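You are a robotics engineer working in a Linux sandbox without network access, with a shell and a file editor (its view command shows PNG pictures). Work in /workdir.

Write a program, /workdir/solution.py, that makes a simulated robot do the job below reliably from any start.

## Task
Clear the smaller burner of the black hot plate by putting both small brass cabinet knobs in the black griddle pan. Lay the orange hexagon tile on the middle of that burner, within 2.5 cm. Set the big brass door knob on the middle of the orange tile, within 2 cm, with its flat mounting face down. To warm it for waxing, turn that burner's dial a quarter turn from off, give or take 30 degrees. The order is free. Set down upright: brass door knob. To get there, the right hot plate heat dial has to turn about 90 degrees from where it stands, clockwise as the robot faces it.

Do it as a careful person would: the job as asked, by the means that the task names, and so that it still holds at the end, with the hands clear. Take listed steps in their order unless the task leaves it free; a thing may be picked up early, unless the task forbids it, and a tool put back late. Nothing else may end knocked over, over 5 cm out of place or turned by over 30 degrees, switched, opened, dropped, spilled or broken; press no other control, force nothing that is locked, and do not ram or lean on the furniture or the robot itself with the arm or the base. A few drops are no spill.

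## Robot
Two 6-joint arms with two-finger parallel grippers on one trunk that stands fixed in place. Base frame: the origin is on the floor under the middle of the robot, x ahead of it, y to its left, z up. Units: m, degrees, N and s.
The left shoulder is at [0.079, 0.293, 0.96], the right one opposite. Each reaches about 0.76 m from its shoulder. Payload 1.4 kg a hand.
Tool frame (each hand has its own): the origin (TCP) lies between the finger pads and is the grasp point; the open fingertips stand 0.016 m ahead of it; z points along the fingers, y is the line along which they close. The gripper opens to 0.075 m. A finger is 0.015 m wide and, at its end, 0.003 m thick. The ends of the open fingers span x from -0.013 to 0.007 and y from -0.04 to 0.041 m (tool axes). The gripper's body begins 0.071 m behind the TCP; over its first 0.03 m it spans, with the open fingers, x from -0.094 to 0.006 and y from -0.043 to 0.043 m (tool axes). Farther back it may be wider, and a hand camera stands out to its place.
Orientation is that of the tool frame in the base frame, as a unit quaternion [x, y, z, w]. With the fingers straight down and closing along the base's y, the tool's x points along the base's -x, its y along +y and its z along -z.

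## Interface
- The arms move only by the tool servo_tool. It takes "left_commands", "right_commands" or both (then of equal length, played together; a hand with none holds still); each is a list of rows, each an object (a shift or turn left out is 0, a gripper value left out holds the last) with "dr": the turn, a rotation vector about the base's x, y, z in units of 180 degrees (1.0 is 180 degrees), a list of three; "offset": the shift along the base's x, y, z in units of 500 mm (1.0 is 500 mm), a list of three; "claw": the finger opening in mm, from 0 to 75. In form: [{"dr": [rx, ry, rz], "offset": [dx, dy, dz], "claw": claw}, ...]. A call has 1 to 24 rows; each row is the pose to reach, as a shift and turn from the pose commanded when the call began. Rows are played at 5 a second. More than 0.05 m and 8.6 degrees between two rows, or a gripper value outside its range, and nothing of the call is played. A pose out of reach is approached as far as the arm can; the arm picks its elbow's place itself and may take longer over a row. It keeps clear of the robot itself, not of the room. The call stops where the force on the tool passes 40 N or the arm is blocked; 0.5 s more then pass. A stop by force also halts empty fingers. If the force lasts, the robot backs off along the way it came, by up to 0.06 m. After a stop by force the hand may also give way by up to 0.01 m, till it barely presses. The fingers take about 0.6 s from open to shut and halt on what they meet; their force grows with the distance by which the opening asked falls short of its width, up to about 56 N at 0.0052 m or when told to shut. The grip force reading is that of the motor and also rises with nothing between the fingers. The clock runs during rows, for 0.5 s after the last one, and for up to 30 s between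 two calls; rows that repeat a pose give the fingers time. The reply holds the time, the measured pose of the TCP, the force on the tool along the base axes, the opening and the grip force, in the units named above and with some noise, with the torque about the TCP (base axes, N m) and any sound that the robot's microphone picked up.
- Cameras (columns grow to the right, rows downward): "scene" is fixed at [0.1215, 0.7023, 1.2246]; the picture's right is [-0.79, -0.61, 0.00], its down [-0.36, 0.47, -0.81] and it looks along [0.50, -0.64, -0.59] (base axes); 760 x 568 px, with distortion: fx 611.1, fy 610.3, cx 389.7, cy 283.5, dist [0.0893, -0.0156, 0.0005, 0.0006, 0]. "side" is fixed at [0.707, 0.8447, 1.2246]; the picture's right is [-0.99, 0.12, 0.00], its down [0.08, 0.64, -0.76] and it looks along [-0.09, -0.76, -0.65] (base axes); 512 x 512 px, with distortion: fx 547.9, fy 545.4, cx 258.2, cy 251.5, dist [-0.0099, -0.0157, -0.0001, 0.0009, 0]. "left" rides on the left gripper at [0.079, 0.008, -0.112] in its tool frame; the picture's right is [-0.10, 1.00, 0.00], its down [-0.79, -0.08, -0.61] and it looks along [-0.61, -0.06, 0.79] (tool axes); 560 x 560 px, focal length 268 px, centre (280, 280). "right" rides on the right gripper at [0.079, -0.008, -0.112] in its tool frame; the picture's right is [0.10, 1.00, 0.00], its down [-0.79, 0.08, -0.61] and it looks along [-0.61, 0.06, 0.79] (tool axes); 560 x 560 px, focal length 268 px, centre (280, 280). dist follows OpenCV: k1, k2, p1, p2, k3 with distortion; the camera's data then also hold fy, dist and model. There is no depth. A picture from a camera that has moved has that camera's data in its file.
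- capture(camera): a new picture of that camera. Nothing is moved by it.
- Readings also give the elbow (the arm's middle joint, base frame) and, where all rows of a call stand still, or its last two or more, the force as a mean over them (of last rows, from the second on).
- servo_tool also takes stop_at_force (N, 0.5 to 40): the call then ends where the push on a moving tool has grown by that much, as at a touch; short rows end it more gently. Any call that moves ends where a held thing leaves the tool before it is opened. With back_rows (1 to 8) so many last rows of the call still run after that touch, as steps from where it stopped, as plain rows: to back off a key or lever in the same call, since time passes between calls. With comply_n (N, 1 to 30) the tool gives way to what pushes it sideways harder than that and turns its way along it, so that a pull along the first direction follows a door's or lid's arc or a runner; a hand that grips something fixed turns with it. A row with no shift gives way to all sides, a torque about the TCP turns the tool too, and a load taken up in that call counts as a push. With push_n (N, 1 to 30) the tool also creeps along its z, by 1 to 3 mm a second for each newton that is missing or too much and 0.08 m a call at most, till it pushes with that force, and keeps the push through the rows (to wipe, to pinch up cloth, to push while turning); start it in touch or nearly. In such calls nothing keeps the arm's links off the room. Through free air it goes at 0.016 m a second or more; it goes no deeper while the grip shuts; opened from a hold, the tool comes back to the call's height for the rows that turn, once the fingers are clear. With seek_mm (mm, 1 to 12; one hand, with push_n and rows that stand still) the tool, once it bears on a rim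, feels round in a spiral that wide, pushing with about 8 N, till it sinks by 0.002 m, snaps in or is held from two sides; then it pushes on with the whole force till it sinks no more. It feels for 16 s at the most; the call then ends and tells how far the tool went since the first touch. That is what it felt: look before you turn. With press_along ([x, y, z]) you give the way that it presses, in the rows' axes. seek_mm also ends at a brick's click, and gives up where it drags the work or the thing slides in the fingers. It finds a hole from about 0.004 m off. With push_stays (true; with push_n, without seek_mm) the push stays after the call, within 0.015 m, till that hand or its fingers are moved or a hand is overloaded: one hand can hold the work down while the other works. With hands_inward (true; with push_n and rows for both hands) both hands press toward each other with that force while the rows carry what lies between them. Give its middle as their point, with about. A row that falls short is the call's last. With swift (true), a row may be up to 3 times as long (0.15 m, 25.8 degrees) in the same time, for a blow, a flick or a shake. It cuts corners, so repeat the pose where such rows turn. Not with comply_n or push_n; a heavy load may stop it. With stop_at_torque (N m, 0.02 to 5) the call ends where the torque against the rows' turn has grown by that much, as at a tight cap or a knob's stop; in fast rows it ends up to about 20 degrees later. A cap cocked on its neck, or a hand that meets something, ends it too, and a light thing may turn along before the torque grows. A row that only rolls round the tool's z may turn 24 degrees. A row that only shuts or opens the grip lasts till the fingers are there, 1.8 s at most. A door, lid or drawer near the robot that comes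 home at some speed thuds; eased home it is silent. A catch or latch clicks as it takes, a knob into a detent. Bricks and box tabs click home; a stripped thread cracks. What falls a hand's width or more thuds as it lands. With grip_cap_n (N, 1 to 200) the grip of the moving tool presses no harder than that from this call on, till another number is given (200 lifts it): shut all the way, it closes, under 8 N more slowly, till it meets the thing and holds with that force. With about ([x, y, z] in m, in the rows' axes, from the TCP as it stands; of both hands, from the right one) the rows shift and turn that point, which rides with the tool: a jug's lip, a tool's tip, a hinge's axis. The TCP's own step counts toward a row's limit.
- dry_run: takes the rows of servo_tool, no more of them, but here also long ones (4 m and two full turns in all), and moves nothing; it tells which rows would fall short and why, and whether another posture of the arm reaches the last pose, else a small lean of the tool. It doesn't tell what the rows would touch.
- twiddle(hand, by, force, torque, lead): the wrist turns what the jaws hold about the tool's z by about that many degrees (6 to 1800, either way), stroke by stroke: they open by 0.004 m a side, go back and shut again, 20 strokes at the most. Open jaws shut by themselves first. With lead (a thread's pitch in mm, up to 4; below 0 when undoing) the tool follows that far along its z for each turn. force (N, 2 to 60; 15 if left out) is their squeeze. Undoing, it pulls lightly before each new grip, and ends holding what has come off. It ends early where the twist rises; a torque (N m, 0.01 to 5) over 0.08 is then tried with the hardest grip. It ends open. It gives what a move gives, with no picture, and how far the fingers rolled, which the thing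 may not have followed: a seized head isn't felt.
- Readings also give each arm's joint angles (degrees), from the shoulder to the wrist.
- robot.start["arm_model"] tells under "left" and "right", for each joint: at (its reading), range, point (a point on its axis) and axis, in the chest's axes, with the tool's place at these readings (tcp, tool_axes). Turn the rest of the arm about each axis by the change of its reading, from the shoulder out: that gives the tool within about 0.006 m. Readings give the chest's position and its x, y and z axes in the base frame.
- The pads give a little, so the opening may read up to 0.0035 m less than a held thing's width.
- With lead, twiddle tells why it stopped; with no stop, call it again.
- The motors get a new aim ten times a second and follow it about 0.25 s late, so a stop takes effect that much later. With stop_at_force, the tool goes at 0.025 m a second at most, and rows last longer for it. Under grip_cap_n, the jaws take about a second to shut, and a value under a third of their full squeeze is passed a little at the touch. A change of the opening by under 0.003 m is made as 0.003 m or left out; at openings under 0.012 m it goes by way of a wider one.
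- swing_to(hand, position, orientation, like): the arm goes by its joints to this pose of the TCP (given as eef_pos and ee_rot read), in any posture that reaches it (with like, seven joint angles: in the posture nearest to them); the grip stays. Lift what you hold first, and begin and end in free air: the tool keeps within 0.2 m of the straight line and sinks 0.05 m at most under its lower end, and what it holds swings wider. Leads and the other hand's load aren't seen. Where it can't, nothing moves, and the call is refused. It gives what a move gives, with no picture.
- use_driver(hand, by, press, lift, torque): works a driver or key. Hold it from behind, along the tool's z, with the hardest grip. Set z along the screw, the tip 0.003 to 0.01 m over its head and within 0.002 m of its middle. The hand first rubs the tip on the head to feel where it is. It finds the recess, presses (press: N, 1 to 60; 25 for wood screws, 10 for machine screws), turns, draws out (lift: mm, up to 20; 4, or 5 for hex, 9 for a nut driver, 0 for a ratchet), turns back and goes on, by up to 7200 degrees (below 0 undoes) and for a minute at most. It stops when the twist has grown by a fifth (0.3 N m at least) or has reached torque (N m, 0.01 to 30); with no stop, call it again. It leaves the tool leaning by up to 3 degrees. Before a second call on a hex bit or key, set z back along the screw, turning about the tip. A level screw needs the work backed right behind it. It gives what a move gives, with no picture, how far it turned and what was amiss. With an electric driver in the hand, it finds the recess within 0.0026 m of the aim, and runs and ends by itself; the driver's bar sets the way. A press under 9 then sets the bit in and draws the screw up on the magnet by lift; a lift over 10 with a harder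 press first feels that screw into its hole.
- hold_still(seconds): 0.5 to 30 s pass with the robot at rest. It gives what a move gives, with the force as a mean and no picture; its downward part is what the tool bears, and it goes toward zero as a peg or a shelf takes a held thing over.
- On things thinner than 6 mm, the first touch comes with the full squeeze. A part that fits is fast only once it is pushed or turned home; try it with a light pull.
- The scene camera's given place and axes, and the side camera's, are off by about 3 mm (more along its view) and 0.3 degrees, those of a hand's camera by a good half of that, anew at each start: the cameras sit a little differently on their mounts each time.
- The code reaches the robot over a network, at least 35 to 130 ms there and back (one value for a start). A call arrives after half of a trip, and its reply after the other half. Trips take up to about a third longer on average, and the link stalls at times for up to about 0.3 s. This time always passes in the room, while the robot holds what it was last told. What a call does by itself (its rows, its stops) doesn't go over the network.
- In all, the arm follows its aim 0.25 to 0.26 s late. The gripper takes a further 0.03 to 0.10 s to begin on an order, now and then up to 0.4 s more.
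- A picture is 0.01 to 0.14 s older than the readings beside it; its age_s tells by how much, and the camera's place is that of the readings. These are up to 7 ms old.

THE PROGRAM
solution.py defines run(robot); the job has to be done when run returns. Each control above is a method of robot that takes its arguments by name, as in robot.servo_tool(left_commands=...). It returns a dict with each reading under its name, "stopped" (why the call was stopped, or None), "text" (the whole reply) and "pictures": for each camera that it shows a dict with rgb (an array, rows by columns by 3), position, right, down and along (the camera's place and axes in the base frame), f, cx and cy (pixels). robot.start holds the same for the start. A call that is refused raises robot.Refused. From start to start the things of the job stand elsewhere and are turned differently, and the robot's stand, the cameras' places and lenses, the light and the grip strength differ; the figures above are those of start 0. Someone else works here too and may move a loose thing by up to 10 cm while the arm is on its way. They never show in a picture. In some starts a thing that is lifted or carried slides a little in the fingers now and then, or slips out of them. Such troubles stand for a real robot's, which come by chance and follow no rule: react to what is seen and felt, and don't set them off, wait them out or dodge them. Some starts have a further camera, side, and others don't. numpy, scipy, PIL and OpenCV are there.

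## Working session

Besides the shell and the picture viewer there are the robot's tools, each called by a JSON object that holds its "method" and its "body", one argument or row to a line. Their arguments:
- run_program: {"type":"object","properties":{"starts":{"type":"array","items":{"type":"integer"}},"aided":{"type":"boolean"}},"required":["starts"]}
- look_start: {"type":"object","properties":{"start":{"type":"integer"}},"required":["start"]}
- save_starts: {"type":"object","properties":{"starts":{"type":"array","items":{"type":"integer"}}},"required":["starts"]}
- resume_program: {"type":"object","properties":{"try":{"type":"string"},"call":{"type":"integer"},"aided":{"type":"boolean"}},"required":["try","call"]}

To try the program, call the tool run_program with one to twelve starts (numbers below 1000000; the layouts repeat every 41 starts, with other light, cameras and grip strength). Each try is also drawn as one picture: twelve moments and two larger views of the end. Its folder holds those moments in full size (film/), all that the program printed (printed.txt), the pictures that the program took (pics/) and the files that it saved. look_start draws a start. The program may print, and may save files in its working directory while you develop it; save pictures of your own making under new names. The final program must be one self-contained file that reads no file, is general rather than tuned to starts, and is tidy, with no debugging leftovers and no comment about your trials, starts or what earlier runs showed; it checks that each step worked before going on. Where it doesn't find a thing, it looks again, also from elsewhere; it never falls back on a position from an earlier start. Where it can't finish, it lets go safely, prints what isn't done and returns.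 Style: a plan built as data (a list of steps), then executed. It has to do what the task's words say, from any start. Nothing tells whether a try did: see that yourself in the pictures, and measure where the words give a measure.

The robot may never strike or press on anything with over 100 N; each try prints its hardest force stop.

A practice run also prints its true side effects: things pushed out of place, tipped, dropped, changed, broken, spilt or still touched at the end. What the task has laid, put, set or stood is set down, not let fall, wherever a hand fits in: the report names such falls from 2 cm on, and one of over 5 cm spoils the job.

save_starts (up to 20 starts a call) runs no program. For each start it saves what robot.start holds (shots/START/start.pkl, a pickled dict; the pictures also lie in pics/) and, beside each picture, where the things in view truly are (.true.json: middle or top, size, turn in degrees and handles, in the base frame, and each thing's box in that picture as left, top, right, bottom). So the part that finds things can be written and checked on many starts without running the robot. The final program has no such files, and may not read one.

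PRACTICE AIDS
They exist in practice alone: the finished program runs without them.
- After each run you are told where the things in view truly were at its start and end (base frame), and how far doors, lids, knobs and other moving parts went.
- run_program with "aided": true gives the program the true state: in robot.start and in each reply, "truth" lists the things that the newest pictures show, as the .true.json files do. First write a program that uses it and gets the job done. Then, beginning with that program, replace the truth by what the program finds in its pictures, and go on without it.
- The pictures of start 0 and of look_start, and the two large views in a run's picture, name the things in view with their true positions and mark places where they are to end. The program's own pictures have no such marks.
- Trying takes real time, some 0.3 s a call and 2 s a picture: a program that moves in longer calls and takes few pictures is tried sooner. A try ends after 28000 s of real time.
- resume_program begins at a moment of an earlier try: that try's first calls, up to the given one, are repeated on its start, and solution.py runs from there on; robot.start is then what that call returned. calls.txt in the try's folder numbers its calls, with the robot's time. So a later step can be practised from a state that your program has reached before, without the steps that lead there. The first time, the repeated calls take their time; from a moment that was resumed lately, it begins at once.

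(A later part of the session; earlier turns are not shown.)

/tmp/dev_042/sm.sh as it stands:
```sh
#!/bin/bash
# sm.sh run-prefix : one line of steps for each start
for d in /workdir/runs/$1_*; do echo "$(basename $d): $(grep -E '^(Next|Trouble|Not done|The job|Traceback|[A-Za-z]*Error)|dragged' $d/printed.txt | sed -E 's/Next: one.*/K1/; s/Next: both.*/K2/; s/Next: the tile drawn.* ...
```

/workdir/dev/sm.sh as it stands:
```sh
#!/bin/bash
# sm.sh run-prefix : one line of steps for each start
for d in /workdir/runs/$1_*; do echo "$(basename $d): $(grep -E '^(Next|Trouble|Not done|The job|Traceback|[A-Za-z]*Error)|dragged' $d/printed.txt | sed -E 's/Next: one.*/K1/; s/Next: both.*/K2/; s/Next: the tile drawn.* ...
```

{"method": "run_program", "body": {
  "starts": [228,229,230,231,232,233,234,235,236,237,238,239],
  "aided": true
}}

```text
start 228: the program ran to its end; ended at 359 s after 164 calls; force stops 0; side effects: none; picture: runs/058_start228/film.png
truly, at the start (base frame, m): cabinet knob middle [0.59, -0.07, 0.527], turned 180.0 degrees; griddle pan middle [0.686, 0.117, 0.537], turned -30.0 degrees; cabinet knob middle [0.65, -0.05, 0.527], turned 180.0 degrees; hexagon floor tile middle [0.5, -0.32, 0.493], turned 180.0 degrees; right plate top [0.64, -0.085, 0.515], turned -90.0 degrees; brass door knob middle [0.638, -0.331, 0.472], turned -139.0 degrees; right hot plate heat dial middle [0.499, -0.085, 0.479], turned to 210.0 degrees (shut 210.0, open 0.0); left hot plate heat dial middle [0.499, 0.165, 0.479], turned to 210.0 degrees (shut 210.0, open 0.0); soda cup middle [0.53, -0.575, 0.815], turned 180.0 degrees; finish nail box middle [0.5, -0.32, 0.465], turned 180.0 degrees; hot plate middle [0.635, 0.04, 0.477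], turned -90.0 degrees
truly, at the end (base frame, m): cabinet knob middle [0.564, 0.122, 0.532], turned -163.0 degrees; griddle pan middle [0.686, 0.117, 0.537], turned -30.0 degrees; cabinet knob middle [0.624, 0.117, 0.532], turned -159.0 degrees; hexagon floor tile middle [0.644, -0.081, 0.518], turned 170.0 degrees; right plate top [0.64, -0.085, 0.515], turned -90.0 degrees; brass door knob middle [0.65, -0.079, 0.554], turned -115.0 degrees; right hot plate heat dial middle [0.498, -0.085, 0.479], turned to 118.9 degrees (shut 210.0, open 0.0); soda cup middle [0.53, -0.575, 0.815], turned 180.0 degrees
truly, parts that move: right hot plate heat dial turns from 210 (shut) to 0 (open) degrees: 210 at the start, 118.9 to 210 on the way, 118.9 at the end; left hot plate heat dial turns from 210 (shut) to 0 (open) degrees: 210 at the start, 210 to 210 on the way, 210 at the end; microwave door turns from 0 (shut) to 100 (open) degrees: 0 at the start, 0 to 0 on the way, 0 at the end

start 229: the program ran to its end; ended at 411 s after 178 calls; force stops 0; side effects: none; picture: runs/058_start229/film.png
truly, at the start (base frame, m): cabinet knob middle [0.54, 0.18, 0.527], turned -180.0 degrees; griddle pan middle [0.636, 0.367, 0.537], turned -30.0 degrees; cabinet knob middle [0.6, 0.2, 0.527], turned -180.0 degrees; hexagon floor tile middle [0.45, -0.07, 0.493], turned 180.0 degrees; right plate top [0.59, 0.165, 0.515], turned -90.0 degrees; brass door knob middle [0.573, -0.089, 0.472], turned 151.0 degrees; right hot plate heat dial middle [0.449, 0.165, 0.479], turned to 210.0 degrees (shut 210.0, open 0.0); soda cup middle [0.48, -0.325, 0.815], turned 180.0 degrees; finish nail box middle [0.45, -0.07, 0.465], turned 180.0 degrees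; takeout box middle [0.65, -0.36, 0.77], turned -90.0 degrees; left hot plate heat dial middle [0.449, 0.415, 0.479], turned to 210.0 degrees (shut 210.0, open 0.0); microwave door middle [0.398, -0.464, 0.591], turned to 0.0 degrees (shut 0.0, open 100.0)
truly, at the end (base frame, m): cabinet knob middle [0.574, 0.435, 0.532], turned -148.0 degrees; griddle pan middle [0.635, 0.367, 0.537], turned -30.0 degrees; cabinet knob middle [0.57, 0.369, 0.532], turned -160.0 degrees; hexagon floor tile middle [0.598, 0.166, 0.518], turned -144.0 degrees; right plate top [0.59, 0.165, 0.515], turned -90.0 degrees; brass door knob middle [0.598, 0.166, 0.554], turned -172.0 degrees; right hot plate heat dial middle [0.448, 0.165, 0.479], turned to 119.2 degrees (shut 210.0, open 0.0); soda cup middle [0.48, -0.325, 0.815], turned 180.0 degrees; takeout box middle [0.52, -0.54, 0.76], turned -90.0 degrees; microwave door middle [0.398, -0.464, 0.591], turned to 0.0 degrees (shut 0.0, open 100.0); takeout box middle [0.65, -0.36, 0.77], turned -90.0 degrees
truly, parts that move: right hot plate heat dial turns from 210 (shut) to 0 (open) degrees: 210 at the start, 119.2 to 210 on the way, 119.2 at the end; left hot plate heat dial turns from 210 (shut) to 0 (open) degrees: 210 at the start, 210 to 210 on the way, 210 at the end; microwave door turns from 0 (shut) to 100 (open) degrees: 0 at the start, 0 to 0 on the way, 0 at the end

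start 230: the program ran to its end; ended at 388 s after 178 calls; force stops 0; side effects: none; picture: runs/058_start230/film.png
truly, at the start (base frame, m): cabinet knob middle [0.59, 0.13, 0.527], turned 180.0 degrees; griddle pan middle [0.686, 0.317, 0.537], turned -30.0 degrees; cabinet knob middle [0.65, 0.15, 0.527], turned 180.0 degrees; hexagon floor tile middle [0.5, -0.12, 0.493], turned 180.0 degrees; right plate top [0.64, 0.115, 0.515], turned -90.0 degrees; brass door knob middle [0.623, -0.15, 0.472], turned 165.0 degrees; right hot plate heat dial middle [0.499, 0.115, 0.479], turned to 210.0 degrees (shut 210.0, open 0.0); soda cup middle [0.53, -0.375, 0.815], turned 180.0 degrees; finish nail box middle [0.5, -0.12, 0.465], turned 180.0 degrees; left hot plate heat dial middle [0.499, 0.365, 0.479], turned to 210.0 degrees (shut 210.0, open 0.0); hot plate middle [0.635, 0.24, 0.477], turned -90.0 degrees; takeout box middle [0.7, -0.41, 0.77], turned -90.0 degrees
truly, at the end (base frame, m): cabinet knob middle [0.623, 0.384, 0.532], turned -152.0 degrees; griddle pan middle [0.686, 0.317, 0.537], turned -30.0 degrees; cabinet knob middle [0.624, 0.318, 0.532], turned -163.0 degrees; hexagon floor tile middle [0.645, 0.113, 0.518], turned -164.0 degrees; right plate top [0.64, 0.115, 0.515], turned -90.0 degrees; brass door knob middle [0.646, 0.112, 0.554], turned -150.0 degrees; right hot plate heat dial middle [0.498, 0.115, 0.479], turned to 120.6 degrees (shut 210.0, open 0.0); soda cup middle [0.53, -0.375, 0.815], turned 180.0 degrees; microwave door middle [0.448, -0.514, 0.591], turned to 0.0 degrees (shut 0.0, open 100.0); takeout box middle [0.57, -0.59, 0.76], turned -90.0 degrees
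truly, parts that move: right hot plate heat dial turns from 210 (shut) to 0 (open) degrees: 210 at the start, 120.6 to 210 on the way, 120.6 at the end; left hot plate heat dial turns from 210 (shut) to 0 (open) degrees: 210 at the start, 210 to 210 on the way, 210 at the end; microwave door turns from 0 (shut) to 100 (open) degrees: 0 at the start, 0 to 0 on the way, 0 at the end

start 231: the program ran to its end; ended at 319 s after 136 calls; force stops 0; side effects: none; picture: runs/058_start231/film.png
truly, at the start (base frame, m): cabinet knob middle [0.54, 0.08, 0.527], turned 180.0 degrees; griddle pan middle [0.636, 0.267, 0.537], turned -30.0 degrees; cabinet knob middle [0.6, 0.1, 0.527], turned 180.0 degrees; hexagon floor tile middle [0.45, -0.17, 0.493], turned 180.0 degrees; right plate top [0.59, 0.065, 0.515], turned -90.0 degrees; brass door knob middle [0.586, -0.213, 0.472], turned 125.0 degrees; right hot plate heat dial middle [0.449, 0.065, 0.479], turned to 210.0 degrees (shut 210.0, open 0.0); soda cup middle [0.48, -0.425, 0.815], turned 180.0 degrees; finish nail box middle [0.45, -0.17, 0.465], turned 180.0 degrees; takeout box middle [0.65, -0.46, 0.77], turned -90.0 degrees; left hot plate heat dial middle [0.449, 0.315, 0.479], turned to 210.0 degrees (shut 210.0, open 0.0)
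truly, at the end (base frame, m): cabinet knob middle [0.573, 0.335, 0.532], turned -152.0 degrees; griddle pan middle [0.636, 0.267, 0.537], turned -30.0 degrees; cabinet knob middle [0.572, 0.267, 0.532], turned -162.0 degrees; hexagon floor tile middle [0.595, 0.068, 0.518], turned -130.0 degrees; right plate top [0.59, 0.065, 0.515], turned -90.0 degrees; brass door knob middle [0.594, 0.068, 0.554], turned 151.0 degrees; right hot plate heat dial middle [0.448, 0.065, 0.479], turned to 116.9 degrees (shut 210.0, open 0.0); soda cup middle [0.48, -0.425, 0.815], turned 180.0 degrees; microwave door middle [0.398, -0.564, 0.591], turned to 0.0 degrees (shut 0.0, open 100.0); takeout box middle [0.52, -0.64, 0.76], turned -90.0 degrees; takeout box middle [0.65, -0.46, 0.77], turned -90.0 degrees
truly, parts that move: right hot plate heat dial turns from 210 (shut) to 0 (open) degrees: 210 at the start, 116.9 to 210 on the way, 116.9 at the end; left hot plate heat dial turns from 210 (shut) to 0 (open) degrees: 210 at the start, 210 to 210 on the way, 210 at the end; microwave door turns from 0 (shut) to 100 (open) degrees: 0 at the start, 0 to 0 on the way, 0 at the end

start 232: the program ran to its end; ended at 340 s after 159 calls; force stops 0; side effects: none; picture: runs/058_start232/film.png
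truly, at the start (base frame, m): cabinet knob middle [0.59, 0.03, 0.527], turned 180.0 degrees; griddle pan middle [0.686, 0.217, 0.537], turned -30.0 degrees; cabinet knob middle [0.65, 0.05, 0.527], turned 180.0 degrees; hexagon floor tile middle [0.5, -0.22, 0.493], turned 180.0 degrees; right plate top [0.64, 0.015, 0.515], turned -90.0 degrees; brass door knob middle [0.617, -0.213, 0.472], turned 139.0 degrees; right hot plate heat dial middle [0.499, 0.015, 0.479], turned to 210.0 degrees (shut 210.0, open 0.0); soda cup middle [0.53, -0.475, 0.815], turned 180.0 degrees; finish nail box middle [0.5, -0.22, 0.465], turned 180.0 degrees; left hot plate heat dial middle [0.499, 0.265, 0.479], turned to 210.0 degrees (shut 210.0, open 0.0); takeout box middle [0.7, -0.51, 0.77], turned -90.0 degrees
truly, at the end (base frame, m): cabinet knob middle [0.618, 0.289, 0.532], turned -154.0 degrees; griddle pan middle [0.686, 0.217, 0.537], turned -30.0 degrees; cabinet knob middle [0.623, 0.218, 0.532], turned -166.0 degrees; hexagon floor tile middle [0.644, 0.015, 0.518], turned -126.0 degrees; right plate top [0.639, 0.015, 0.515], turned -90.0 degrees; brass door knob middle [0.646, 0.017, 0.554], turned 143.0 degrees; right hot plate heat dial middle [0.498, 0.015, 0.479], turned to 119.1 degrees (shut 210.0, open 0.0); soda cup middle [0.53, -0.475, 0.815], turned 180.0 degrees
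truly, parts that move: right hot plate heat dial turns from 210 (shut) to 0 (open) degrees: 210 at the start, 119.1 to 210 on the way, 119.1 at the end; left hot plate heat dial turns from 210 (shut) to 0 (open) degrees: 210 at the start, 210 to 210 on the way, 210 at the end; microwave door turns from 0 (shut) to 100 (open) degrees: 0 at the start, 0 to 0 on the way, 0 at the end

start 233: the program ran to its end; ended at 386 s after 178 calls; force stops 0; side effects: none; picture: runs/058_start233/film.png
truly, at the start (base frame, m): cabinet knob middle [0.438, -0.396, 0.527], turned 135.0 degrees; griddle pan middle [0.638, -0.331, 0.537], turned -75.0 degrees; cabinet knob middle [0.495, -0.424, 0.527], turned 135.0 degrees; hexagon floor tile middle [0.198, -0.509, 0.493], turned 135.0 degrees; right plate top [0.463, -0.442, 0.515], turned -135.0 degrees; brass door knob middle [0.252, -0.655, 0.472], turned 119.0 degrees; right hot plate heat dial middle [0.363, -0.342, 0.479], turned to 210.0 degrees (shut 210.0, open 0.0); finish nail box middle [0.198, -0.509, 0.465], turned 135.0 degrees; soda cup middle [0.039, -0.711, 0.815], turned 135.0 degrees; left hot plate heat dial middle [0.54, -0.165, 0.479], turned to 210.0 degrees (shut 210.0, open 0.0); hot plate middle [0.548, -0.35, 0.477], turned -135.0 degrees
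truly, at the end (base frame, m): cabinet knob middle [0.617, -0.222, 0.532], turned 123.0 degrees; griddle pan middle [0.638, -0.331, 0.537], turned -75.0 degrees; cabinet knob middle [0.596, -0.281, 0.532], turned 142.0 degrees; hexagon floor tile middle [0.468, -0.444, 0.518], turned -180.0 degrees; right plate top [0.463, -0.442, 0.515], turned -135.0 degrees; brass door knob middle [0.469, -0.442, 0.554], turned 162.0 degrees; right hot plate heat dial middle [0.363, -0.342, 0.479], turned to 126.3 degrees (shut 210.0, open 0.0); soda cup middle [0.039, -0.711, 0.815], turned 135.0 degrees
truly, parts that move: right hot plate heat dial turns from 210 (shut) to 0 (open) degrees: 210 at the start, 126.3 to 210 on the way, 126.3 at the end; left hot plate heat dial turns from 210 (shut) to 0 (open) degrees: 210 at the start, 210 to 210 on the way, 210 at the end; microwave door turns from 0 (shut) to 100 (open) degrees: 0 at the start, 0 to 0 on the way, 0 at the end

start 234: the program ran to its end; ended at 344 s after 160 calls; force stops 0; side effects: none; picture: runs/058_start234/film.png
truly, at the start (base frame, m): cabinet knob middle [0.54, -0.02, 0.527], turned 180.0 degrees; griddle pan middle [0.636, 0.167, 0.537], turned -30.0 degrees; cabinet knob middle [0.6, 0.0, 0.527], turned 180.0 degrees; hexagon floor tile middle [0.45, -0.27, 0.493], turned 180.0 degrees; right plate top [0.59, -0.035, 0.515], turned -90.0 degrees; brass door knob middle [0.56, -0.24, 0.472], turned -108.0 degrees; right hot plate heat dial middle [0.449, -0.035, 0.479], turned to 210.0 degrees (shut 210.0, open 0.0); soda cup middle [0.48, -0.525, 0.815], turned 180.0 degrees; left hot plate heat dial middle [0.449, 0.215, 0.479], turned to 210.0 degrees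 (shut 210.0, open 0.0); finish nail box middle [0.45, -0.27, 0.465], turned 180.0 degrees; hot plate middle [0.585, 0.09, 0.477], turned -90.0 degrees
truly, at the end (base frame, m): cabinet knob middle [0.569, 0.24, 0.532], turned -137.0 degrees; griddle pan middle [0.635, 0.167, 0.537], turned -30.0 degrees; cabinet knob middle [0.569, 0.169, 0.532], turned -166.0 degrees; hexagon floor tile middle [0.594, -0.036, 0.518], turned -124.0 degrees; right plate top [0.589, -0.035, 0.515], turned -90.0 degrees; brass door knob middle [0.595, -0.034, 0.554], turned -85.0 degrees; right hot plate heat dial middle [0.448, -0.035, 0.479], turned to 120.3 degrees (shut 210.0, open 0.0); soda cup middle [0.48, -0.525, 0.815], turned 180.0 degrees
truly, parts that move: right hot plate heat dial turns from 210 (shut) to 0 (open) degrees: 210 at the start, 120.3 to 210 on the way, 120.3 at the end; left hot plate heat dial turns from 210 (shut) to 0 (open) degrees: 210 at the start, 210 to 210 on the way, 210 at the end; microwave door turns from 0 (shut) to 100 (open) degrees: 0 at the start, 0 to 0 on the way, 0 at the end

start 235: the program ran to its end; ended at 301 s after 136 calls; force stops 0; side effects: none; picture: runs/058_start235/film.png
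truly, at the start (base frame, m): cabinet knob middle [0.54, -0.02, 0.527], turned 180.0 degrees; griddle pan middle [0.636, 0.167, 0.537], turned -30.0 degrees; cabinet knob middle [0.6, 0.0, 0.527], turned 180.0 degrees; hexagon floor tile middle [0.45, -0.27, 0.493], turned 180.0 degrees; right plate top [0.59, -0.035, 0.515], turned -90.0 degrees; brass door knob middle [0.567, -0.237, 0.472], turned -16.0 degrees; right hot plate heat dial middle [0.449, -0.035, 0.479], turned to 210.0 degrees (shut 210.0, open 0.0); soda cup middle [0.48, -0.525, 0.815], turned 180.0 degrees; left hot plate heat dial middle [0.449, 0.215, 0.479], turned to 210.0 degrees (shut 210.0, open 0.0); hot plate middle [0.585, 0.09, 0.477], turned -90.0 degrees; finish nail box middle [0.45, -0.27, 0.465], turned 180.0 degrees; takeout box middle [0.65, -0.56, 0.77], turned -90.0 degrees
truly, at the end (base frame, m): cabinet knob middle [0.571, 0.239, 0.532], turned -153.0 degrees; griddle pan middle [0.635, 0.167, 0.537], turned -30.0 degrees; cabinet knob middle [0.571, 0.168, 0.532], turned -166.0 degrees; hexagon floor tile middle [0.593, -0.033, 0.518], turned 167.0 degrees; right plate top [0.589, -0.035, 0.515], turned -90.0 degrees; brass door knob middle [0.593, -0.031, 0.554], turned 4.0 degrees; right hot plate heat dial middle [0.448, -0.035, 0.479], turned to 121.5 degrees (shut 210.0, open 0.0); soda cup middle [0.48, -0.525, 0.815], turned 180.0 degrees
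truly, parts that move: right hot plate heat dial turns from 210 (shut) to 0 (open) degrees: 210 at the start, 121.5 to 210 on the way, 121.5 at the end; left hot plate heat dial turns from 210 (shut) to 0 (open) degrees: 210 at the start, 210 to 210 on the way, 210 at the end; microwave door turns from 0 (shut) to 100 (open) degrees: 0 at the start, 0 to 0 on the way, 0 at the end

start 236: the program ran to its end; ended at 413 s after 194 calls; force stops 0; side effects: none; picture: runs/058_start236/film.png
truly, at the start (base frame, m): cabinet knob middle [0.59, -0.07, 0.527], turned 180.0 degrees; griddle pan middle [0.686, 0.117, 0.537], turned -30.0 degrees; cabinet knob middle [0.65, -0.05, 0.527], turned 180.0 degrees; hexagon floor tile middle [0.5, -0.32, 0.493], turned 180.0 degrees; right plate top [0.64, -0.085, 0.515], turned -90.0 degrees; brass door knob middle [0.603, -0.326, 0.472], turned 44.0 degrees; right hot plate heat dial middle [0.499, -0.085, 0.479], turned to 210.0 degrees (shut 210.0, open 0.0); left hot plate heat dial middle [0.499, 0.165, 0.479], turned to 210.0 degrees (shut 210.0, open 0.0); soda cup middle [0.53, -0.575, 0.815], turned 180.0 degrees; finish nail box middle [0.5, -0.32, 0.465], turned 180.0 degrees
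truly, at the end (base frame, m): cabinet knob middle [0.567, 0.121, 0.532], turned -162.0 degrees; griddle pan middle [0.686, 0.117, 0.537], turned -30.0 degrees; cabinet knob middle [0.621, 0.116, 0.532], turned -147.0 degrees; hexagon floor tile middle [0.642, -0.083, 0.518], turned 161.0 degrees; right plate top [0.64, -0.085, 0.515], turned -90.0 degrees; brass door knob middle [0.642, -0.082, 0.554], turned 69.0 degrees; right hot plate heat dial middle [0.498, -0.085, 0.479], turned to 118.0 degrees (shut 210.0, open 0.0); soda cup middle [0.53, -0.575, 0.815], turned 180.0 degrees
truly, parts that move: right hot plate heat dial turns from 210 (shut) to 0 (open) degrees: 210 at the start, 118 to 210 on the way, 118 at the end; left hot plate heat dial turns from 210 (shut) to 0 (open) degrees: 210 at the start, 210 to 210 on the way, 210 at the end; microwave door turns from 0 (shut) to 100 (open) degrees: 0 at the start, 0 to 0 on the way, 0 at the end

start 237: the program ran to its end; ended at 353 s after 170 calls; force stops 0; side effects: none; picture: runs/058_start237/film.png
truly, at the start (base frame, m): cabinet knob middle [0.59, 0.03, 0.527], turned 180.0 degrees; griddle pan middle [0.686, 0.217, 0.537], turned -30.0 degrees; cabinet knob middle [0.65, 0.05, 0.527], turned 180.0 degrees; hexagon floor tile middle [0.5, -0.22, 0.493], turned 180.0 degrees; right plate top [0.64, 0.015, 0.515], turned -90.0 degrees; brass door knob middle [0.635, -0.243, 0.472], turned -47.0 degrees; right hot plate heat dial middle [0.499, 0.015, 0.479], turned to 210.0 degrees (shut 210.0, open 0.0); soda cup middle [0.53, -0.475, 0.815], turned 180.0 degrees; takeout box middle [0.7, -0.51, 0.77], turned -90.0 degrees; finish nail box middle [0.5,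 -0.22, 0.465], turned 180.0 degrees; microwave door middle [0.448, -0.614, 0.591], turned to 0.0 degrees (shut 0.0, open 100.0); left hot plate heat dial middle [0.499, 0.265, 0.479], turned to 210.0 degrees (shut 210.0, open 0.0); takeout box middle [0.57, -0.69, 0.76], turned -90.0 degrees
truly, at the end (base frame, m): cabinet knob middle [0.622, 0.289, 0.532], turned -155.0 degrees; griddle pan middle [0.686, 0.217, 0.537], turned -30.0 degrees; cabinet knob middle [0.62, 0.218, 0.532], turned -167.0 degrees; hexagon floor tile middle [0.645, 0.017, 0.518], turned -121.0 degrees; right plate top [0.64, 0.015, 0.515], turned -90.0 degrees; brass door knob middle [0.649, 0.018, 0.554], turned -39.0 degrees; right hot plate heat dial middle [0.498, 0.015, 0.479], turned to 119.4 degrees (shut 210.0, open 0.0); soda cup middle [0.53, -0.475, 0.815], turned 180.0 degrees
truly, parts that move: right hot plate heat dial turns from 210 (shut) to 0 (open) degrees: 210 at the start, 119.4 to 210 on the way, 119.4 at the end; microwave door turns from 0 (shut) to 100 (open) degrees: 0 at the start, 0 to 0 on the way, 0 at the end; left hot plate heat dial turns from 210 (shut) to 0 (open) degrees: 210 at the start, 210 to 210 on the way, 210 at the end

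start 238: the program ran to its end; ended at 316 s after 146 calls; force stops 0; side effects: none; picture: runs/058_start238/film.png
truly, at the start (base frame, m): cabinet knob middle [0.54, -0.02, 0.527], turned 180.0 degrees; griddle pan middle [0.636, 0.167, 0.537], turned -30.0 degrees; cabinet knob middle [0.6, 0.0, 0.527], turned 180.0 degrees; hexagon floor tile middle [0.45, -0.27, 0.493], turned 180.0 degrees; right plate top [0.59, -0.035, 0.515], turned -90.0 degrees; brass door knob middle [0.574, -0.301, 0.472], turned -42.0 degrees; right hot plate heat dial middle [0.449, -0.035, 0.479], turned to 210.0 degrees (shut 210.0, open 0.0); left hot plate heat dial middle [0.449, 0.215, 0.479], turned to 210.0 degrees (shut 210.0, open 0.0); soda cup middle [0.48, -0.525, 0.815], turned 180.0 degrees; finish nail box middle [0.45, -0.27, 0.465], turned 180.0 degrees; hot plate middle [0.585, 0.09, 0.477], turned -90.0 degrees
truly, at the end (base frame, m): cabinet knob middle [0.573, 0.238, 0.532], turned -153.0 degrees; griddle pan middle [0.636, 0.167, 0.537], turned -30.0 degrees; cabinet knob middle [0.572, 0.167, 0.532], turned -171.0 degrees; hexagon floor tile middle [0.595, -0.034, 0.518], turned -121.0 degrees; right plate top [0.589, -0.035, 0.515], turned -90.0 degrees; brass door knob middle [0.596, -0.032, 0.554], turned -16.0 degrees; right hot plate heat dial middle [0.448, -0.035, 0.479], turned to 121.2 degrees (shut 210.0, open 0.0); soda cup middle [0.48, -0.525, 0.815], turned 180.0 degrees
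truly, parts that move: right hot plate heat dial turns from 210 (shut) to 0 (open) degrees: 210 at the start, 121.2 to 210 on the way, 121.2 at the end; left hot plate heat dial turns from 210 (shut) to 0 (open) degrees: 210 at the start, 210 to 210 on the way, 210 at the end; microwave door turns from 0 (shut) to 100 (open) degrees: 0 at the start, 0 to 0 on the way, 0 at the end

start 239: the program ran to its end; ended at 326 s after 150 calls; force stops 0; side effects: none; picture: runs/058_start239/film.png
truly, at the start (base frame, m): cabinet knob middle [0.49, -0.07, 0.527], turned 180.0 degrees; griddle pan middle [0.586, 0.117, 0.537], turned -30.0 degrees; cabinet knob middle [0.55, -0.05, 0.527], turned 180.0 degrees; hexagon floor tile middle [0.4, -0.32, 0.493], turned 180.0 degrees; right plate top [0.54, -0.085, 0.515], turned -90.0 degrees; brass door knob middle [0.531, -0.352, 0.472], turned -165.0 degrees; right hot plate heat dial middle [0.399, -0.085, 0.479], turned to 210.0 degrees (shut 210.0, open 0.0); soda cup middle [0.43, -0.575, 0.815], turned 180.0 degrees; finish nail box middle [0.4, -0.32, 0.465], turned 180.0 degrees; left hot plate heat dial middle [0.399, 0.165, 0.479], turned to 210.0 degrees (shut 210.0, open 0.0); takeout box middle [0.6, -0.61, 0.77], turned -90.0 degrees; hot plate middle [0.535, 0.04, 0.477], turned -90.0 degrees
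truly, at the end (base frame, m): cabinet knob middle [0.523, 0.186, 0.532], turned -153.0 degrees; griddle pan middle [0.586, 0.117, 0.537], turned -30.0 degrees; cabinet knob middle [0.522, 0.117, 0.532], turned -166.0 degrees; hexagon floor tile middle [0.54, -0.083, 0.518], turned 166.0 degrees; right plate top [0.54, -0.085, 0.515], turned -90.0 degrees; brass door knob middle [0.539, -0.081, 0.554], turned -134.0 degrees; right hot plate heat dial middle [0.398, -0.085, 0.479], turned to 120.9 degrees (shut 210.0, open 0.0); soda cup middle [0.43, -0.575, 0.815], turned 180.0 degrees
truly, parts that move: right hot plate heat dial turns from 210 (shut) to 0 (open) degrees: 210 at the start, 120.9 to 210 on the way, 120.9 at the end; left hot plate heat dial turns from 210 (shut) to 0 (open) degrees: 210 at the start, 210 to 210 on the way, 210 at the end; microwave door turns from 0 (shut) to 100 (open) degrees: 0 at the start, 0 to 0 on the way, 0 at the end
```

```bash
cd /workdir/dev && cat sm2.sh && ./sm2.sh 058; grep -h Trouble ../runs/058_*/printed.txt | sort | uniq -c
```

```text
#!/bin/bash
./sm.sh $1 | sed -E 's/\{the (first|second) cabinet knob is no longer where it was\}/{gone}/g; s/\{practice drop\}/{D}/g; s/(first|second) cabinet //g'
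058_start228: K1 K2 {the right arm was stopped: stopped in row 10 (right hand): the held th} K2 draw lay door dial DONE 
058_start229: K1 K2 draw lay {the left arm came too near the robot itself} Trouble while letting go: the left arm came too near the robot itself lay door door dial DONE 
058_start230: K1 K2 draw lay door door dial DONE 
058_start231: K1 K2 draw lay door dial DONE 
058_start232: K1 K2 draw lay door dial dial DONE 
058_start233: K1 {the right arm was stopped: stopped in row 9 (right hand): the held thi} K1 K2 {gone} K2 draw lay door dial dial DONE 
058_start234: K1 {the left arm was stopped: stopped in row 8 (left hand): the held thing} K1 K2 draw lay door dial DONE 
058_start235: K1 K2 draw lay door dial DONE 
058_start236: K1 K2 {gone} K2 {gone} K2 K2 draw lay door dial DONE 
058_start237: K1 K2 draw lay door dial dial DONE 
058_start238: K1 K2 {gone} K2 draw lay door dial DONE 
058_start239: K1 K2 draw lay door dial dial DONE 
      1 Trouble while letting go: the left arm came too near the robot itself
      1 Trouble: the first cabinet knob is no longer where it was
      1 Trouble: the left arm came too near the robot itself
      1 Trouble: the left arm was stopped: stopped in row 8 (left hand): the held thing left the tool; the commanded pose is now the measured one
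      1 Trouble: the right arm was stopped: stopped in row 10 (right hand): the held thing left the tool; the commanded pose is now the measured one
      1 Trouble: the right arm was stopped: stopped in row 9 (right hand): the held thing left the tool; the commanded pose is now the measured one
      3 Trouble: the second cabinet knob is no longer where it was
```

```bash
cd /workdir/dev && cat p6.py p3.py p4.py
```

```text
# ---------------------------------------------------------------- the loose things

WORK_RADIUS = 0.44
BOX_HALF, BOX_HEIGHT, BOX_BAND = (0.045, 0.03), 0.05, 0.28
TILE_CORNER, TILE_FLAT, TILE_THICKNESS = 0.045, 0.039, 0.007


def lathe(*profile):
    """Convex pieces of a round thing, from (radius, height) pairs."""
    return np.array([np.r_[circle(*low), circle(*high)] for low, high in zip(profile, profile[1:])])


def on_its_side(axes):
    return abs(axes[2, 2]) < 0.7


@dataclass(eq=False)
class Thing:
    """A loose thing: how it looks, its middle and axes as last seen, and whether it may have tumbled over."""
    name: str
    colour: str
    pieces: np.ndarray
    middle: np.ndarray = None
    axes: np.ndarray = None
    disturbed: bool = False

    def __post_init__(self):
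        self.radius, self.height = self.pieces[..., 0].max(), np.ptp(self.pieces[..., 2])
        self.pieces = self.pieces - (self.pieces[..., 2].max() - self.height / 2) * Z

    def seen(self):
        return self.middle is not None

    def rise(self, axes):
        """How high the middle is above what the thing rests on."""
        return self.radius if on_its_side(axes) else self.height / 2

    def base(self):
        return self.middle - self.rise(self.axes) * Z

    def solid(self):
        radius = np.hypot(self.radius, self.height / 2) if on_its_side(self.axes) else self.radius
        return Solid(self.middle, (radius,), self.middle[2] + self.rise(self.axes))

    def area(self, view, middle):
        """Roughly how many pixels it fills where nothing hides it."""
        return 1.2 * self.radius * self.height * (view.focal[0] / np.linalg.norm(middle - view.eye)) ** 2

    def overlap(self, view, middle, axes):
        """Of the pixels that it would fill in that pose: the evidence for it, those of its colour, those in sight."""
        pixels = view.pixels(middle + self.pieces @ axes.T)
        low = np.maximum(pixels.min((0, 1)) - 2, 0).astype(int)
        high = np.minimum(pixels.max((0, 1)) + 3, view.size).astype(int)
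        if pixels.min() < -9e3 or np.any(high <= low):
            return np.zeros(3)
        mask = np.zeros((high - low)[::-1], np.uint8)
        for piece in (pixels - low) * 16:
            cv2.fillConvexPoly(mask, cv2.convexHull(piece.astype(np.int32)), 255, cv2.LINE_AA, 4)
        window = np.s_[low[1]:high[1], low[0]:high[0]]
        colour, plain = view.colours[self.colour][window] * mask / 255, view.plain[window] * (mask / 255)
        return np.array([colour.sum() - 0.4 * plain.sum(), colour.sum(), colour.sum() + plain.sum()])

    def fit(self, views, pose_of, units):
        """The pose pose_of(values), for values near 0, in which it shows best, and the evidence for that pose."""
        def evidence(values):
            return sum(self.overlap(view, *pose_of(values))[0] / area for view, area in zip(views, areas))

        values = np.zeros(len(units))
        areas = [self.area(view, pose_of(values)[0]) for view in views]
        best = evidence(values)
        for size in (8, 4, 2, 1, 0.5):
            for _ in range(4):
                trials = values + size * np.r_[np.diag(units), -np.diag(units)]
                scores = [evidence(trial) for trial in trials]
                if max(scores) <= best:
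                    break
                values, best = trials[np.argmax(scores)], max(scores)
        return pose_of(values), best

    def fit_resting(self, views, middle, axes):
        """The same for a thing that may only have slid and turned on its support."""
        units = [0.001, 0.001, 2.0] if self.colour == "orange" or on_its_side(axes) else [0.001, 0.001]
        return self.fit(views, lambda values: (middle + [*values[:2], 0], turn(2, sum(values[2:])) @ axes), units)

    def fit_on(self, views, base, axes):
        """The same for a thing near a point of its support. A disturbed one may also be upside down or on its side."""
        ways_up = [np.eye(3), turn(0, 180), *(turn(2, np.arange(0, 360, 60)) @ turn(1, 90))] if self.disturbed else [axes]
        fits = [self.fit_resting(views, base + self.rise(axes) * Z, axes) for axes in ways_up]
        return max(fits, key=lambda fit: fit[1] * (1 if fit is fits[0] else 0.85))

    def share(self, views, middle, axes):
        """Which share of it shows its colour, as far as it is in sight, in the picture that shows it best."""
        return max(coloured / (seen + 25) for _, coloured, seen in (self.overlap(view, middle, axes) for view in views))

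    def exposed(self, view, middle, axes):
        """Whether enough of it would be in sight to tell if it is there."""
        return self.overlap(view, middle, axes)[2] > 0.4 * self.area(view, middle)

    def screen(self, view, solids):
        """Leave those pixels out of a picture in which one of the solids stands before the thing."""
        size = np.hypot(self.radius, self.height / 2) + 0.01
        points = self.middle + grid(*[np.linspace(-size, size, 41)] * 2) @ square_to(self.middle - view.eye)
        hidden = ~in_sight(points, view.eye, [solid for solid in solids if solid.top > self.base()[2] + 0.004])
        reach = 1 + 0.08 * size * view.focal[0] / np.linalg.norm(self.middle - view.eye)
        for pixel in view.pixels(points[hidden]):
            cv2.circle(view.plain, np.int32(pixel), int(reach), 0, -1)

    def erase(self, views):
        """Take the thing out of the pictures' colour maps, so that it is not found twice."""
        for view in views:
            mask = np.zeros_like(view.free)
            for piece in view.pixels(self.middle + self.pieces @ self.axes.T):
                if piece.min() > -9e3:
                    cv2.fillConvexPoly(mask, cv2.convexHull(piece.astype(np.int32)), 1)
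            kept = 1 - cv2.dilate(mask, np.ones((7, 7), np.uint8))
            view.colours[self.colour] *= kept
            view.plain *= kept


def make_things():
    knob = lathe((0.0125, 0), (0.015, 0.0045), (0.006, 0.0125), (0.005, 0.021), (0.009, 0.025))
    return [Thing("tile", "orange", np.r_[circle(TILE_CORNER, 0, 6), circle(TILE_CORNER, TILE_THICKNESS, 6)][None]),
            Thing("door knob", "brass", lathe((0.031, 0), (0.031, 0.005), (0.012, 0.012), (0.011, 0.03), (0.024, 0.041),
                                              (0.027, 0.05), (0.016, 0.064))),
            Thing("first cabinet knob", "brass", knob), Thing("second cabinet knob", "brass", knob)]


def find(thing, views, near, solids, heights=()):
    """Search pictures for a thing that rests near a point, on one of the solids or at one of the heights. Returns its pose."""
    places = []
    for view in views:
        count, _, stats, centres = cv2.connectedComponentsWithStats(np.uint8(view.colours[thing.colour] > 0.5))
        for centre in centres[1:][stats[1:, cv2.CC_STAT_AREA] > 12]:
            for top in {solid.top for solid in solids} | set(heights):
                place = view.at_height(centre, top + thing.height / 2)
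                under = support(solids, place)
                if flat_distance(place, near) < WORK_RADIUS and (under == top or top in heights and 0 < under < top):
                    places.append(place)
    places.sort(key=lambda place: -sum(thing.overlap(view, place, np.eye(3))[0] / thing.area(view, place) for view in views))
    distinct = [place for index, place in enumerate(places)
                if all(np.linalg.norm(place - other) > 0.008 for other in places[:index])]
    fits = [thing.fit_on(views, place - thing.height / 2 * Z, np.eye(3)) for place in distinct[:4]]
    if fits:
        pose, _ = max(fits, key=lambda fit: fit[1])
        return pose, thing.share(views, *pose)
    return None, 0


def find_box(tile, views, box):
    """The box under the tile, by the blue bands along the foot of its long sides and along one edge of its top.

    As far as the pictures don't say otherwise, it is where it was last seen, or else under the tile's middle.
    """
    along, across = grid(np.linspace(-0.95, 0.95, 16) * BOX_HALF[0], np.linspace(0.15, 0.85, 3)).T
    bands = [(np.outer(along, X) + side * BOX_HALF[1] * Y + np.outer(across, BOX_BAND * BOX_HEIGHT * Z), side * Y) for side in (1, -1)]
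    bands.append((np.outer(along, X) + np.outer(1 - 2 * BOX_BAND * across, BOX_HALF[1] * Y) + BOX_HEIGHT * Z, Z))
    foot = tile.base() - BOX_HEIGHT * Z
    last = box if box and box.rim_distance(tile.middle) < 0 else None

    def scores(poses):
        total = -4 * flat_distance(poses, (last.centre if last else foot) @ np.eye(3, 4))
        if last:
            total -= 0.1 * np.abs(np.sin(np.radians(poses[:, 3] - last.heading)))
        for view in views:
            evidence = cv2.GaussianBlur((1.4 * view.blue - 0.4 * view.plain) * view.free, (0, 0), 0.7)
            sight = (view.eye - foot) / np.linalg.norm(view.eye - foot)
            for points, normal in bands:
                facing = np.maximum(turn(2, poses[:, 3]) @ normal @ sight, 0)
                total += facing * view.sample(evidence, view.pixels(placed(points, poses))).mean(1)
        return total

    poses = np.r_[foot, 0] + grid(*[np.linspace(-0.042, 0.042, 15)] * 2, [0], np.arange(0, 360, 8))
    poses = poses[np.argsort(-scores(poses))[:6], None] + grid(*[np.linspace(-0.004, 0.004, 9)] * 2, [0], np.linspace(-6, 6, 9))
    best = max(zip(scores(poses.reshape(-1, 4)), poses.reshape(-1, 4)), key=lambda pair: pair[0])[1]
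    return Solid(best[:3], BOX_HALF, tile.base()[2], best[3])


def read_dial(view, foot, heading):
    """How far the dial's fin is turned clockwise from upright (-45 to 135), and how clearly it shows (0 to 1)."""
    axis, right = turn(2, heading) @ DIAL_AXIS, level(heading - 90)
    across, up = np.meshgrid(*[np.linspace(-0.012, 0.012, 49)] * 2)
    pixels = view.pixels(foot - 0.012 * axis + across[..., None] * right + up[..., None] * np.cross(right, axis))
    face = cv2.remap(view.tone, pixels.astype(np.float32), None, cv2.INTER_LINEAR)
    upward, rightward = np.gradient(cv2.GaussianBlur(face, (0, 0), 1.5))
    slope = (rightward + 1j * upward) * (np.hypot(across, up) < 0.011) * view.sample(view.free, pixels)
    ways = slope ** 2 / (np.abs(slope) + 0.02)
    return (45 - np.degrees(np.angle(ways.sum())) / 2) % 180 - 45, np.abs(ways.sum()) / (np.abs(ways).sum() + 1)


# ---------------------------------------------------------------- clearance

BEAM_MIDDLE, BEAM_HALF = np.array([0.0, 0.0, 0.824]), np.array([0.15, 0.42, 0.028])


def hand_balls(opening):
    """Balls (x, y, z, radius; tool axes) that cover the hand, its camera first, with the room they should keep."""
    body = [(0.086, 0.0, -0.122, 0.021), (0.02, 0.0, -0.12, 0.01), (0.05, 0.0, -0.12, 0.01)]
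    body += [(-0.044, 0.0, z, 0.036) for z in (-0.11, -0.15, -0.185)]
    body += [(x, y, z, 0.005) for x in (0.006, -0.044, -0.094) for y in (-0.043, 0, 0.043) for z in (-0.071, -0.09)]
    finger = np.array([(x, y, 0.016 - back, 0.04 * back) for back in (0.0, 0.012, 0.025, 0.04, 0.058, 0.076)
                       for x in (0.006, -0.008 - back / 2, -0.008 - back) for y in (0, 0.003 + 0.28 * back)])
    finger[:, 1] += opening / 2
    return np.r_[body, finger, finger * [1, -1, 1, 1]]


@dataclass
class Solid:
    """An upright box (two half sizes), cylinder (one) or tube (with a hollow) that the arms keep clear of."""
    centre: np.ndarray
    half: tuple
    top: float
    heading: float = 0.0
    hollow: float = 0.0

    def rim_distance(self, points):
        """The level distance of points from the outline, below 0 inside."""
        local = (points - self.centre) @ turn(2, self.heading)[:, :2]
        if len(self.half) == 2:
            over = np.abs(local) - self.half
            return np.linalg.norm(np.maximum(over, 0), axis=-1) + np.minimum(over.max(-1), 0)
        radius = np.linalg.norm(local, axis=-1)
        return np.maximum(radius - self.half[0], self.hollow - radius) if self.hollow else radius - self.half[0]

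    def distance(self, points):
        aside, above = self.rim_distance(points), points[..., 2] - self.top
        return np.hypot(np.maximum(aside, 0), np.maximum(above, 0)) + np.minimum(np.maximum(aside, above), 0)


def arm_balls(base, joints, balls):
    """The middles and radii of the balls on the tool, then of those that cover the arm up to the elbow."""
    _, elbow, wrist, knuckle, axes = skeleton(base, joints)
    tool = (knuckle + axes @ WRIST_TO_TCP)[..., None, :] + balls[:, :3] @ np.swapaxes(axes, -1, -2)
    links = [(wrist + knuckle) / 2] + [wrist + (elbow - wrist) * part for part in np.linspace(0, 1, 5)]
    return np.concatenate([tool, np.stack(links, -2)], -2), np.r_[balls[:, 3], 0.045, 0.052, 0.04, 0.044, 0.052, 0.065]


def clearance(base, joints, balls, solids):
    """The least room between the arm, with these balls on its tool, and the solids."""
    points, radii = arm_balls(base, joints, balls)
    return np.min([(solid.distance(points) - radii).min(-1) for solid in solids], axis=0)


def body_clearance(base, joints, balls):
    """The least room to the beam that bears the arms, and between the hand's camera and the upper arm."""
    points, radii = arm_balls(base, joints, balls)
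    beam = np.linalg.norm(np.maximum(np.abs(points - BEAM_MIDDLE) - BEAM_HALF, 0), axis=-1) - radii
    shoulder, elbow = skeleton(base, joints)[:2]
    upper_arm = np.linalg.norm(np.linspace(shoulder, elbow, 9) - points[..., 0, :], axis=-1).min(0) - 0.058
    return np.minimum(beam.min(-1), upper_arm)


def support(solids, points):
    """The height of the highest solid under points."""
    return np.max([np.where(solid.rim_distance(points) < 0, solid.top, -1) for solid in solids], axis=0)


def even(solids, spots, radius):
    """Whether the support is at one height for that far round each spot."""
    return (support(solids, spots[:, None] + circle(radius)) == support(solids, spots)[:, None]).all(1)


def in_sight(points, eye, solids):
    """Which points none of the solids hides from an eye."""
    way = eye - points
    rays = points + np.arange(0.01, 0.3, 0.01)[:, None, None] / np.maximum(np.linalg.norm(way, axis=-1, keepdims=True), 0.3) * way
    return np.min([solid.distance(rays).min(0) for solid in solids], axis=0) > -0.002


# ---------------------------------------------------------------- driving an arm

FRICTION_LAG = np.array([0.2, 0.8, 0.35, 0.3, 0.22, 0.22])
STILL = np.array([0.3, 0.3, 0.3, 0.4, 0.4, 0.5])
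SOFTNESS = np.array([0.8, 0.8, 0.6, 4.0, 4.0, 4.0])
MOST_SAG = np.array([0.4, 0.7, 1.0, 1.3, 0.6, 0.7])
POSTURE_LEEWAY = np.array([0.0, 1.5, 0.0, 0.0, 0.0, 0.0])


class Arm:
    """One arm, driven by corrected joint angles.

    Its hand is not quite where it is read. The error is modelled as offsets on the joint angles and a shift
    of the base, both of which are fitted to the pictures. The links are taken to stand in the posture that
    brings the hand to the corrected pose from the unshifted base.
    """

    def __init__(self, robot, side):
        self.robot, self.side = robot, side
        self.reply = robot.start
        self.base = self.read_base = arm_base(side)
        self.offset = np.zeros(6)
        self.sag = np.zeros(6)
        self.sense = np.zeros(6)
        self.load = 0.0
        self.body_gap = 0.014
        self.aim = self.read_pose()
        self.target = self.read_joints()

    def reading(self, name):
        return self.reply[f"{self.side}_{name}"]

    def read_pose(self):
        return np.array(self.reading("eef_pos")), Rotation.from_quat(self.reading("ee_rot")).as_matrix()

    def read_joints(self):
        angles, mirror = self.reading("joint angles"), -SIDES[self.side]
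        return np.array([mirror * angles[0], angles[1], angles[3] - WRIST_KINK, angles[4],
                         mirror * (angles[5] - 90), mirror * angles[6]])

    def opening(self):
        return self.reading("gripper_width")

    def corrected(self, read):
        return shortened(self.base - self.read_base, read + self.offset)

    def as_read(self, joints):
        return lengthened(self.base - self.read_base, joints) - self.offset

    def joints(self):
        return self.corrected(self.read_joints())

    def sent(self):
        """The joint angles that the arm was last sent to."""
        return self.corrected(self.target)

    def pose(self):
        """Where the TCP and the tool's axes truly are."""
        tcp, axes = self.read_pose()
        read_tcp, read_axes = forward(self.read_base, self.read_joints())
        true_tcp, true_axes = forward(self.base, self.joints())
        return tcp + true_tcp - read_tcp, true_axes @ read_axes.T @ axes

    def goal(self):
        return forward(self.base, self.sent())

    def reach(self, tcp, axes):
        return inverse(self.base, tcp, axes, self.offset, self.base - self.read_base)

    def solve(self, tcp, axes):
        return self.reach(tcp, axes)[0]

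    def posture(self, tcp, axes):
        """The angles at which the joints truly stand for poses, and how much farther the links could reach."""
        return inverse(self.read_base, tcp, axes, POSTURE_LEEWAY)

    def within_reach(self, joints):
        """The same joint angles, drawn in where the links could not follow."""
        return self.solve(*forward(self.read_base, self.posture(*forward(self.base, joints))[0]))

    def room(self, joints, balls, solids):
        """The room that is left at these joint angles. The robot guards its own body by the read ones."""
        return np.minimum(clearance(self.read_base, self.posture(*forward(self.base, joints))[0], balls, solids),
                          body_clearance(self.read_base, self.as_read(joints), balls) - self.body_gap)

    def halted(self, why):
        """Take up the thread where the arm has got to, and give up the move."""
        self.target, self.sense = self.read_joints(), np.zeros(6)
        self.aim = self.read_pose() if self.reply["stopped"] else forward(self.read_base, self.target + self.sag)
        raise (Slip if "left the tool" in why else Trouble)(f"the {self.side} arm {why}")

    def short_rows(self, path):
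        """The same path, with further rows where a step would be too long."""
        path = np.r_[[self.target], path]
        tcp, axes = forward(self.read_base, path)
        lengths = np.maximum(np.linalg.norm(np.diff(tcp, axis=0), axis=1) / 0.036,
                             np.linalg.norm(spin_between(axes[:-1], axes[1:]), axis=1) / 7)
        return np.concatenate([np.linspace(start, end, int(length) + 2)[1:] for start, end, length in zip(path, path[1:], lengths)])

    def follow(self, path, claw=None, load=None, learn=True, **options):
        """Play joint angles as rows, leading each joint by its friction, its sag and the load (N) taken on."""
        path, poses = self.short_rows(self.as_read(self.within_reach(np.array(path)))), []
        loads = np.linspace(self.load, self.load if load is None else load, len(path) + 1)[1:]
        for target, self.load in zip(path, loads):
            self.sense = np.clip(self.sense + (target - self.target) / STILL, -1, 1)
            self.target = target
            levers = (forward(self.base, target + np.degrees(0.001) * np.eye(6))[0] - forward(self.base, target)[0])[:, 2] / 0.001
            droop = self.sag + self.load * levers * SOFTNESS
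            command = target + droop + FRICTION_LAG * self.sense
            command[2] = max(command[2], JOINT_LOW[2] - 1)
            command = np.clip(command, JOINT_LOW - 1.4, JOINT_HIGH + 1.4)
            poses.append(forward(self.read_base, command))
        for first in range(0, len(poses), 24):
            rows = [{"offset": ((tcp - self.aim[0]) / 0.5).tolist(), "dr": (spin_between(self.aim[1], axes) / 180).tolist()}
                    for tcp, axes in poses[first:first + 24]]
            if claw is not None:
                rows[0]["claw"] = float(claw) * 1000
            try:
                self.reply = self.robot.servo_tool(**{f"{self.side}_commands": rows}, **options)
            except self.robot.Refused as refusal:
                self.halted(f"may not move so: {refusal}")
            self.aim = poses[first + len(rows) - 1]
            if self.reply["stopped"]:
                self.halted(f"was stopped: {self.reply['stopped']}")
            if "would meet" in self.reply["text"]:
                self.body_gap += 0.008
                self.halted("came too near the robot itself")
            if np.linalg.norm(self.read_pose()[0] - self.aim[0]) > 0.05:
                self.halted("fell short")
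        if learn:
            if np.linalg.norm(self.pose()[0] - self.goal()[0]) > 0.02:
                self.halted("is not where it was sent")
            lag = command - self.read_joints() - droop
            slack = FRICTION_LAG * (1 - np.abs(self.sense))
            surplus = lag - FRICTION_LAG * self.sense
            self.sag = np.clip(self.sag + 0.5 * (surplus - np.clip(surplus, -slack, slack)), -MOST_SAG, MOST_SAG)

    def swing(self, *route, **options):
        """Go through these joint angles, all joints in step."""
        path = []
        for start, end in zip([self.sent(), *route], route):
            tcp, axes = forward(self.base, np.linspace(start, end, 21))
            rows = 20 * max(np.linalg.norm(np.diff(tcp, axis=0), axis=1).max() / 0.03,
                            np.linalg.norm(spin_between(axes[:-1], axes[1:]), axis=1).max() / 6.5)
            path.extend(start + eased(rows)[:, None] * (end - start))
        self.follow(path, **options)

    def straight(self, tcp, axes=None, step=0.008):
        """Joint angles along a straight line to a pose."""
        start, start_axes = self.goal()
        twist = np.zeros(3) if axes is None else spin_between(start_axes, axes)
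        parts = eased(max(np.linalg.norm(tcp - start) / step, np.linalg.norm(twist) / 4))[:, None]
        return self.solve(start + parts * (tcp - start), spin(parts * twist) @ start_axes)

    def glide(self, tcp, axes=None, step=0.008, **options):
        self.follow(self.straight(tcp, axes, step), **options)

    def settle(self, tcp, axes, tolerance=0.0015, limit=0.03, tries=4):
        """Take out what is left of the error, mostly with the light joints. Returns the last error."""
        for _ in range(tries):
            now, now_axes = self.pose()
            if np.linalg.norm(tcp - now) < tolerance:
                break
            if np.linalg.norm(tcp - now) > limit:
                raise Trouble(f"the {self.side} hand did not get to its place")
            joints = self.joints()
            still, still_axes = forward(self.base, joints)
            moved, moved_axes = forward(self.base, joints + 0.1 * np.eye(6))
            effect = np.c_[(moved - still) * 1000, spin_between(still_axes, moved_axes) * 0.6].T * 10
            error = np.r_[(tcp - now) * 1000, spin_between(now_axes, axes) * 0.6]
            effort = np.diag([0.6, 2.0, 0.6, 0.3, 0.3, 0.2])
            change = np.linalg.lstsq(np.r_[effect, effort], np.r_[error, np.zeros(6)], rcond=None)[0]
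            change = np.clip(change, -2.5, 2.5)
            self.target = self.read_joints()
            self.follow(joints + [[0.5], [1.0]] * change)
        return tcp - self.pose()[0]

    def grip(self, opening, force=200):
        """Move the fingers alone; their opening tells what they hold. The joints lose their lead, or they would creep on."""
        self.sense = np.zeros(6)
        with suppress(Slip):
            self.follow([self.sent()] * 4, claw=opening, learn=False, grip_cap_n=force)


def eased(rows):
    """Parts of a move, from just above 0 to 1, that slow down toward the end; none is longer than 1 / rows."""
    count = int(rows * 1.2) + 2
    speed = np.minimum(np.arange(count, 0, -1) / 3, 1) * np.minimum(np.arange(1, count + 1) / 2, 1)
    return np.cumsum(speed) / speed.sum()
```

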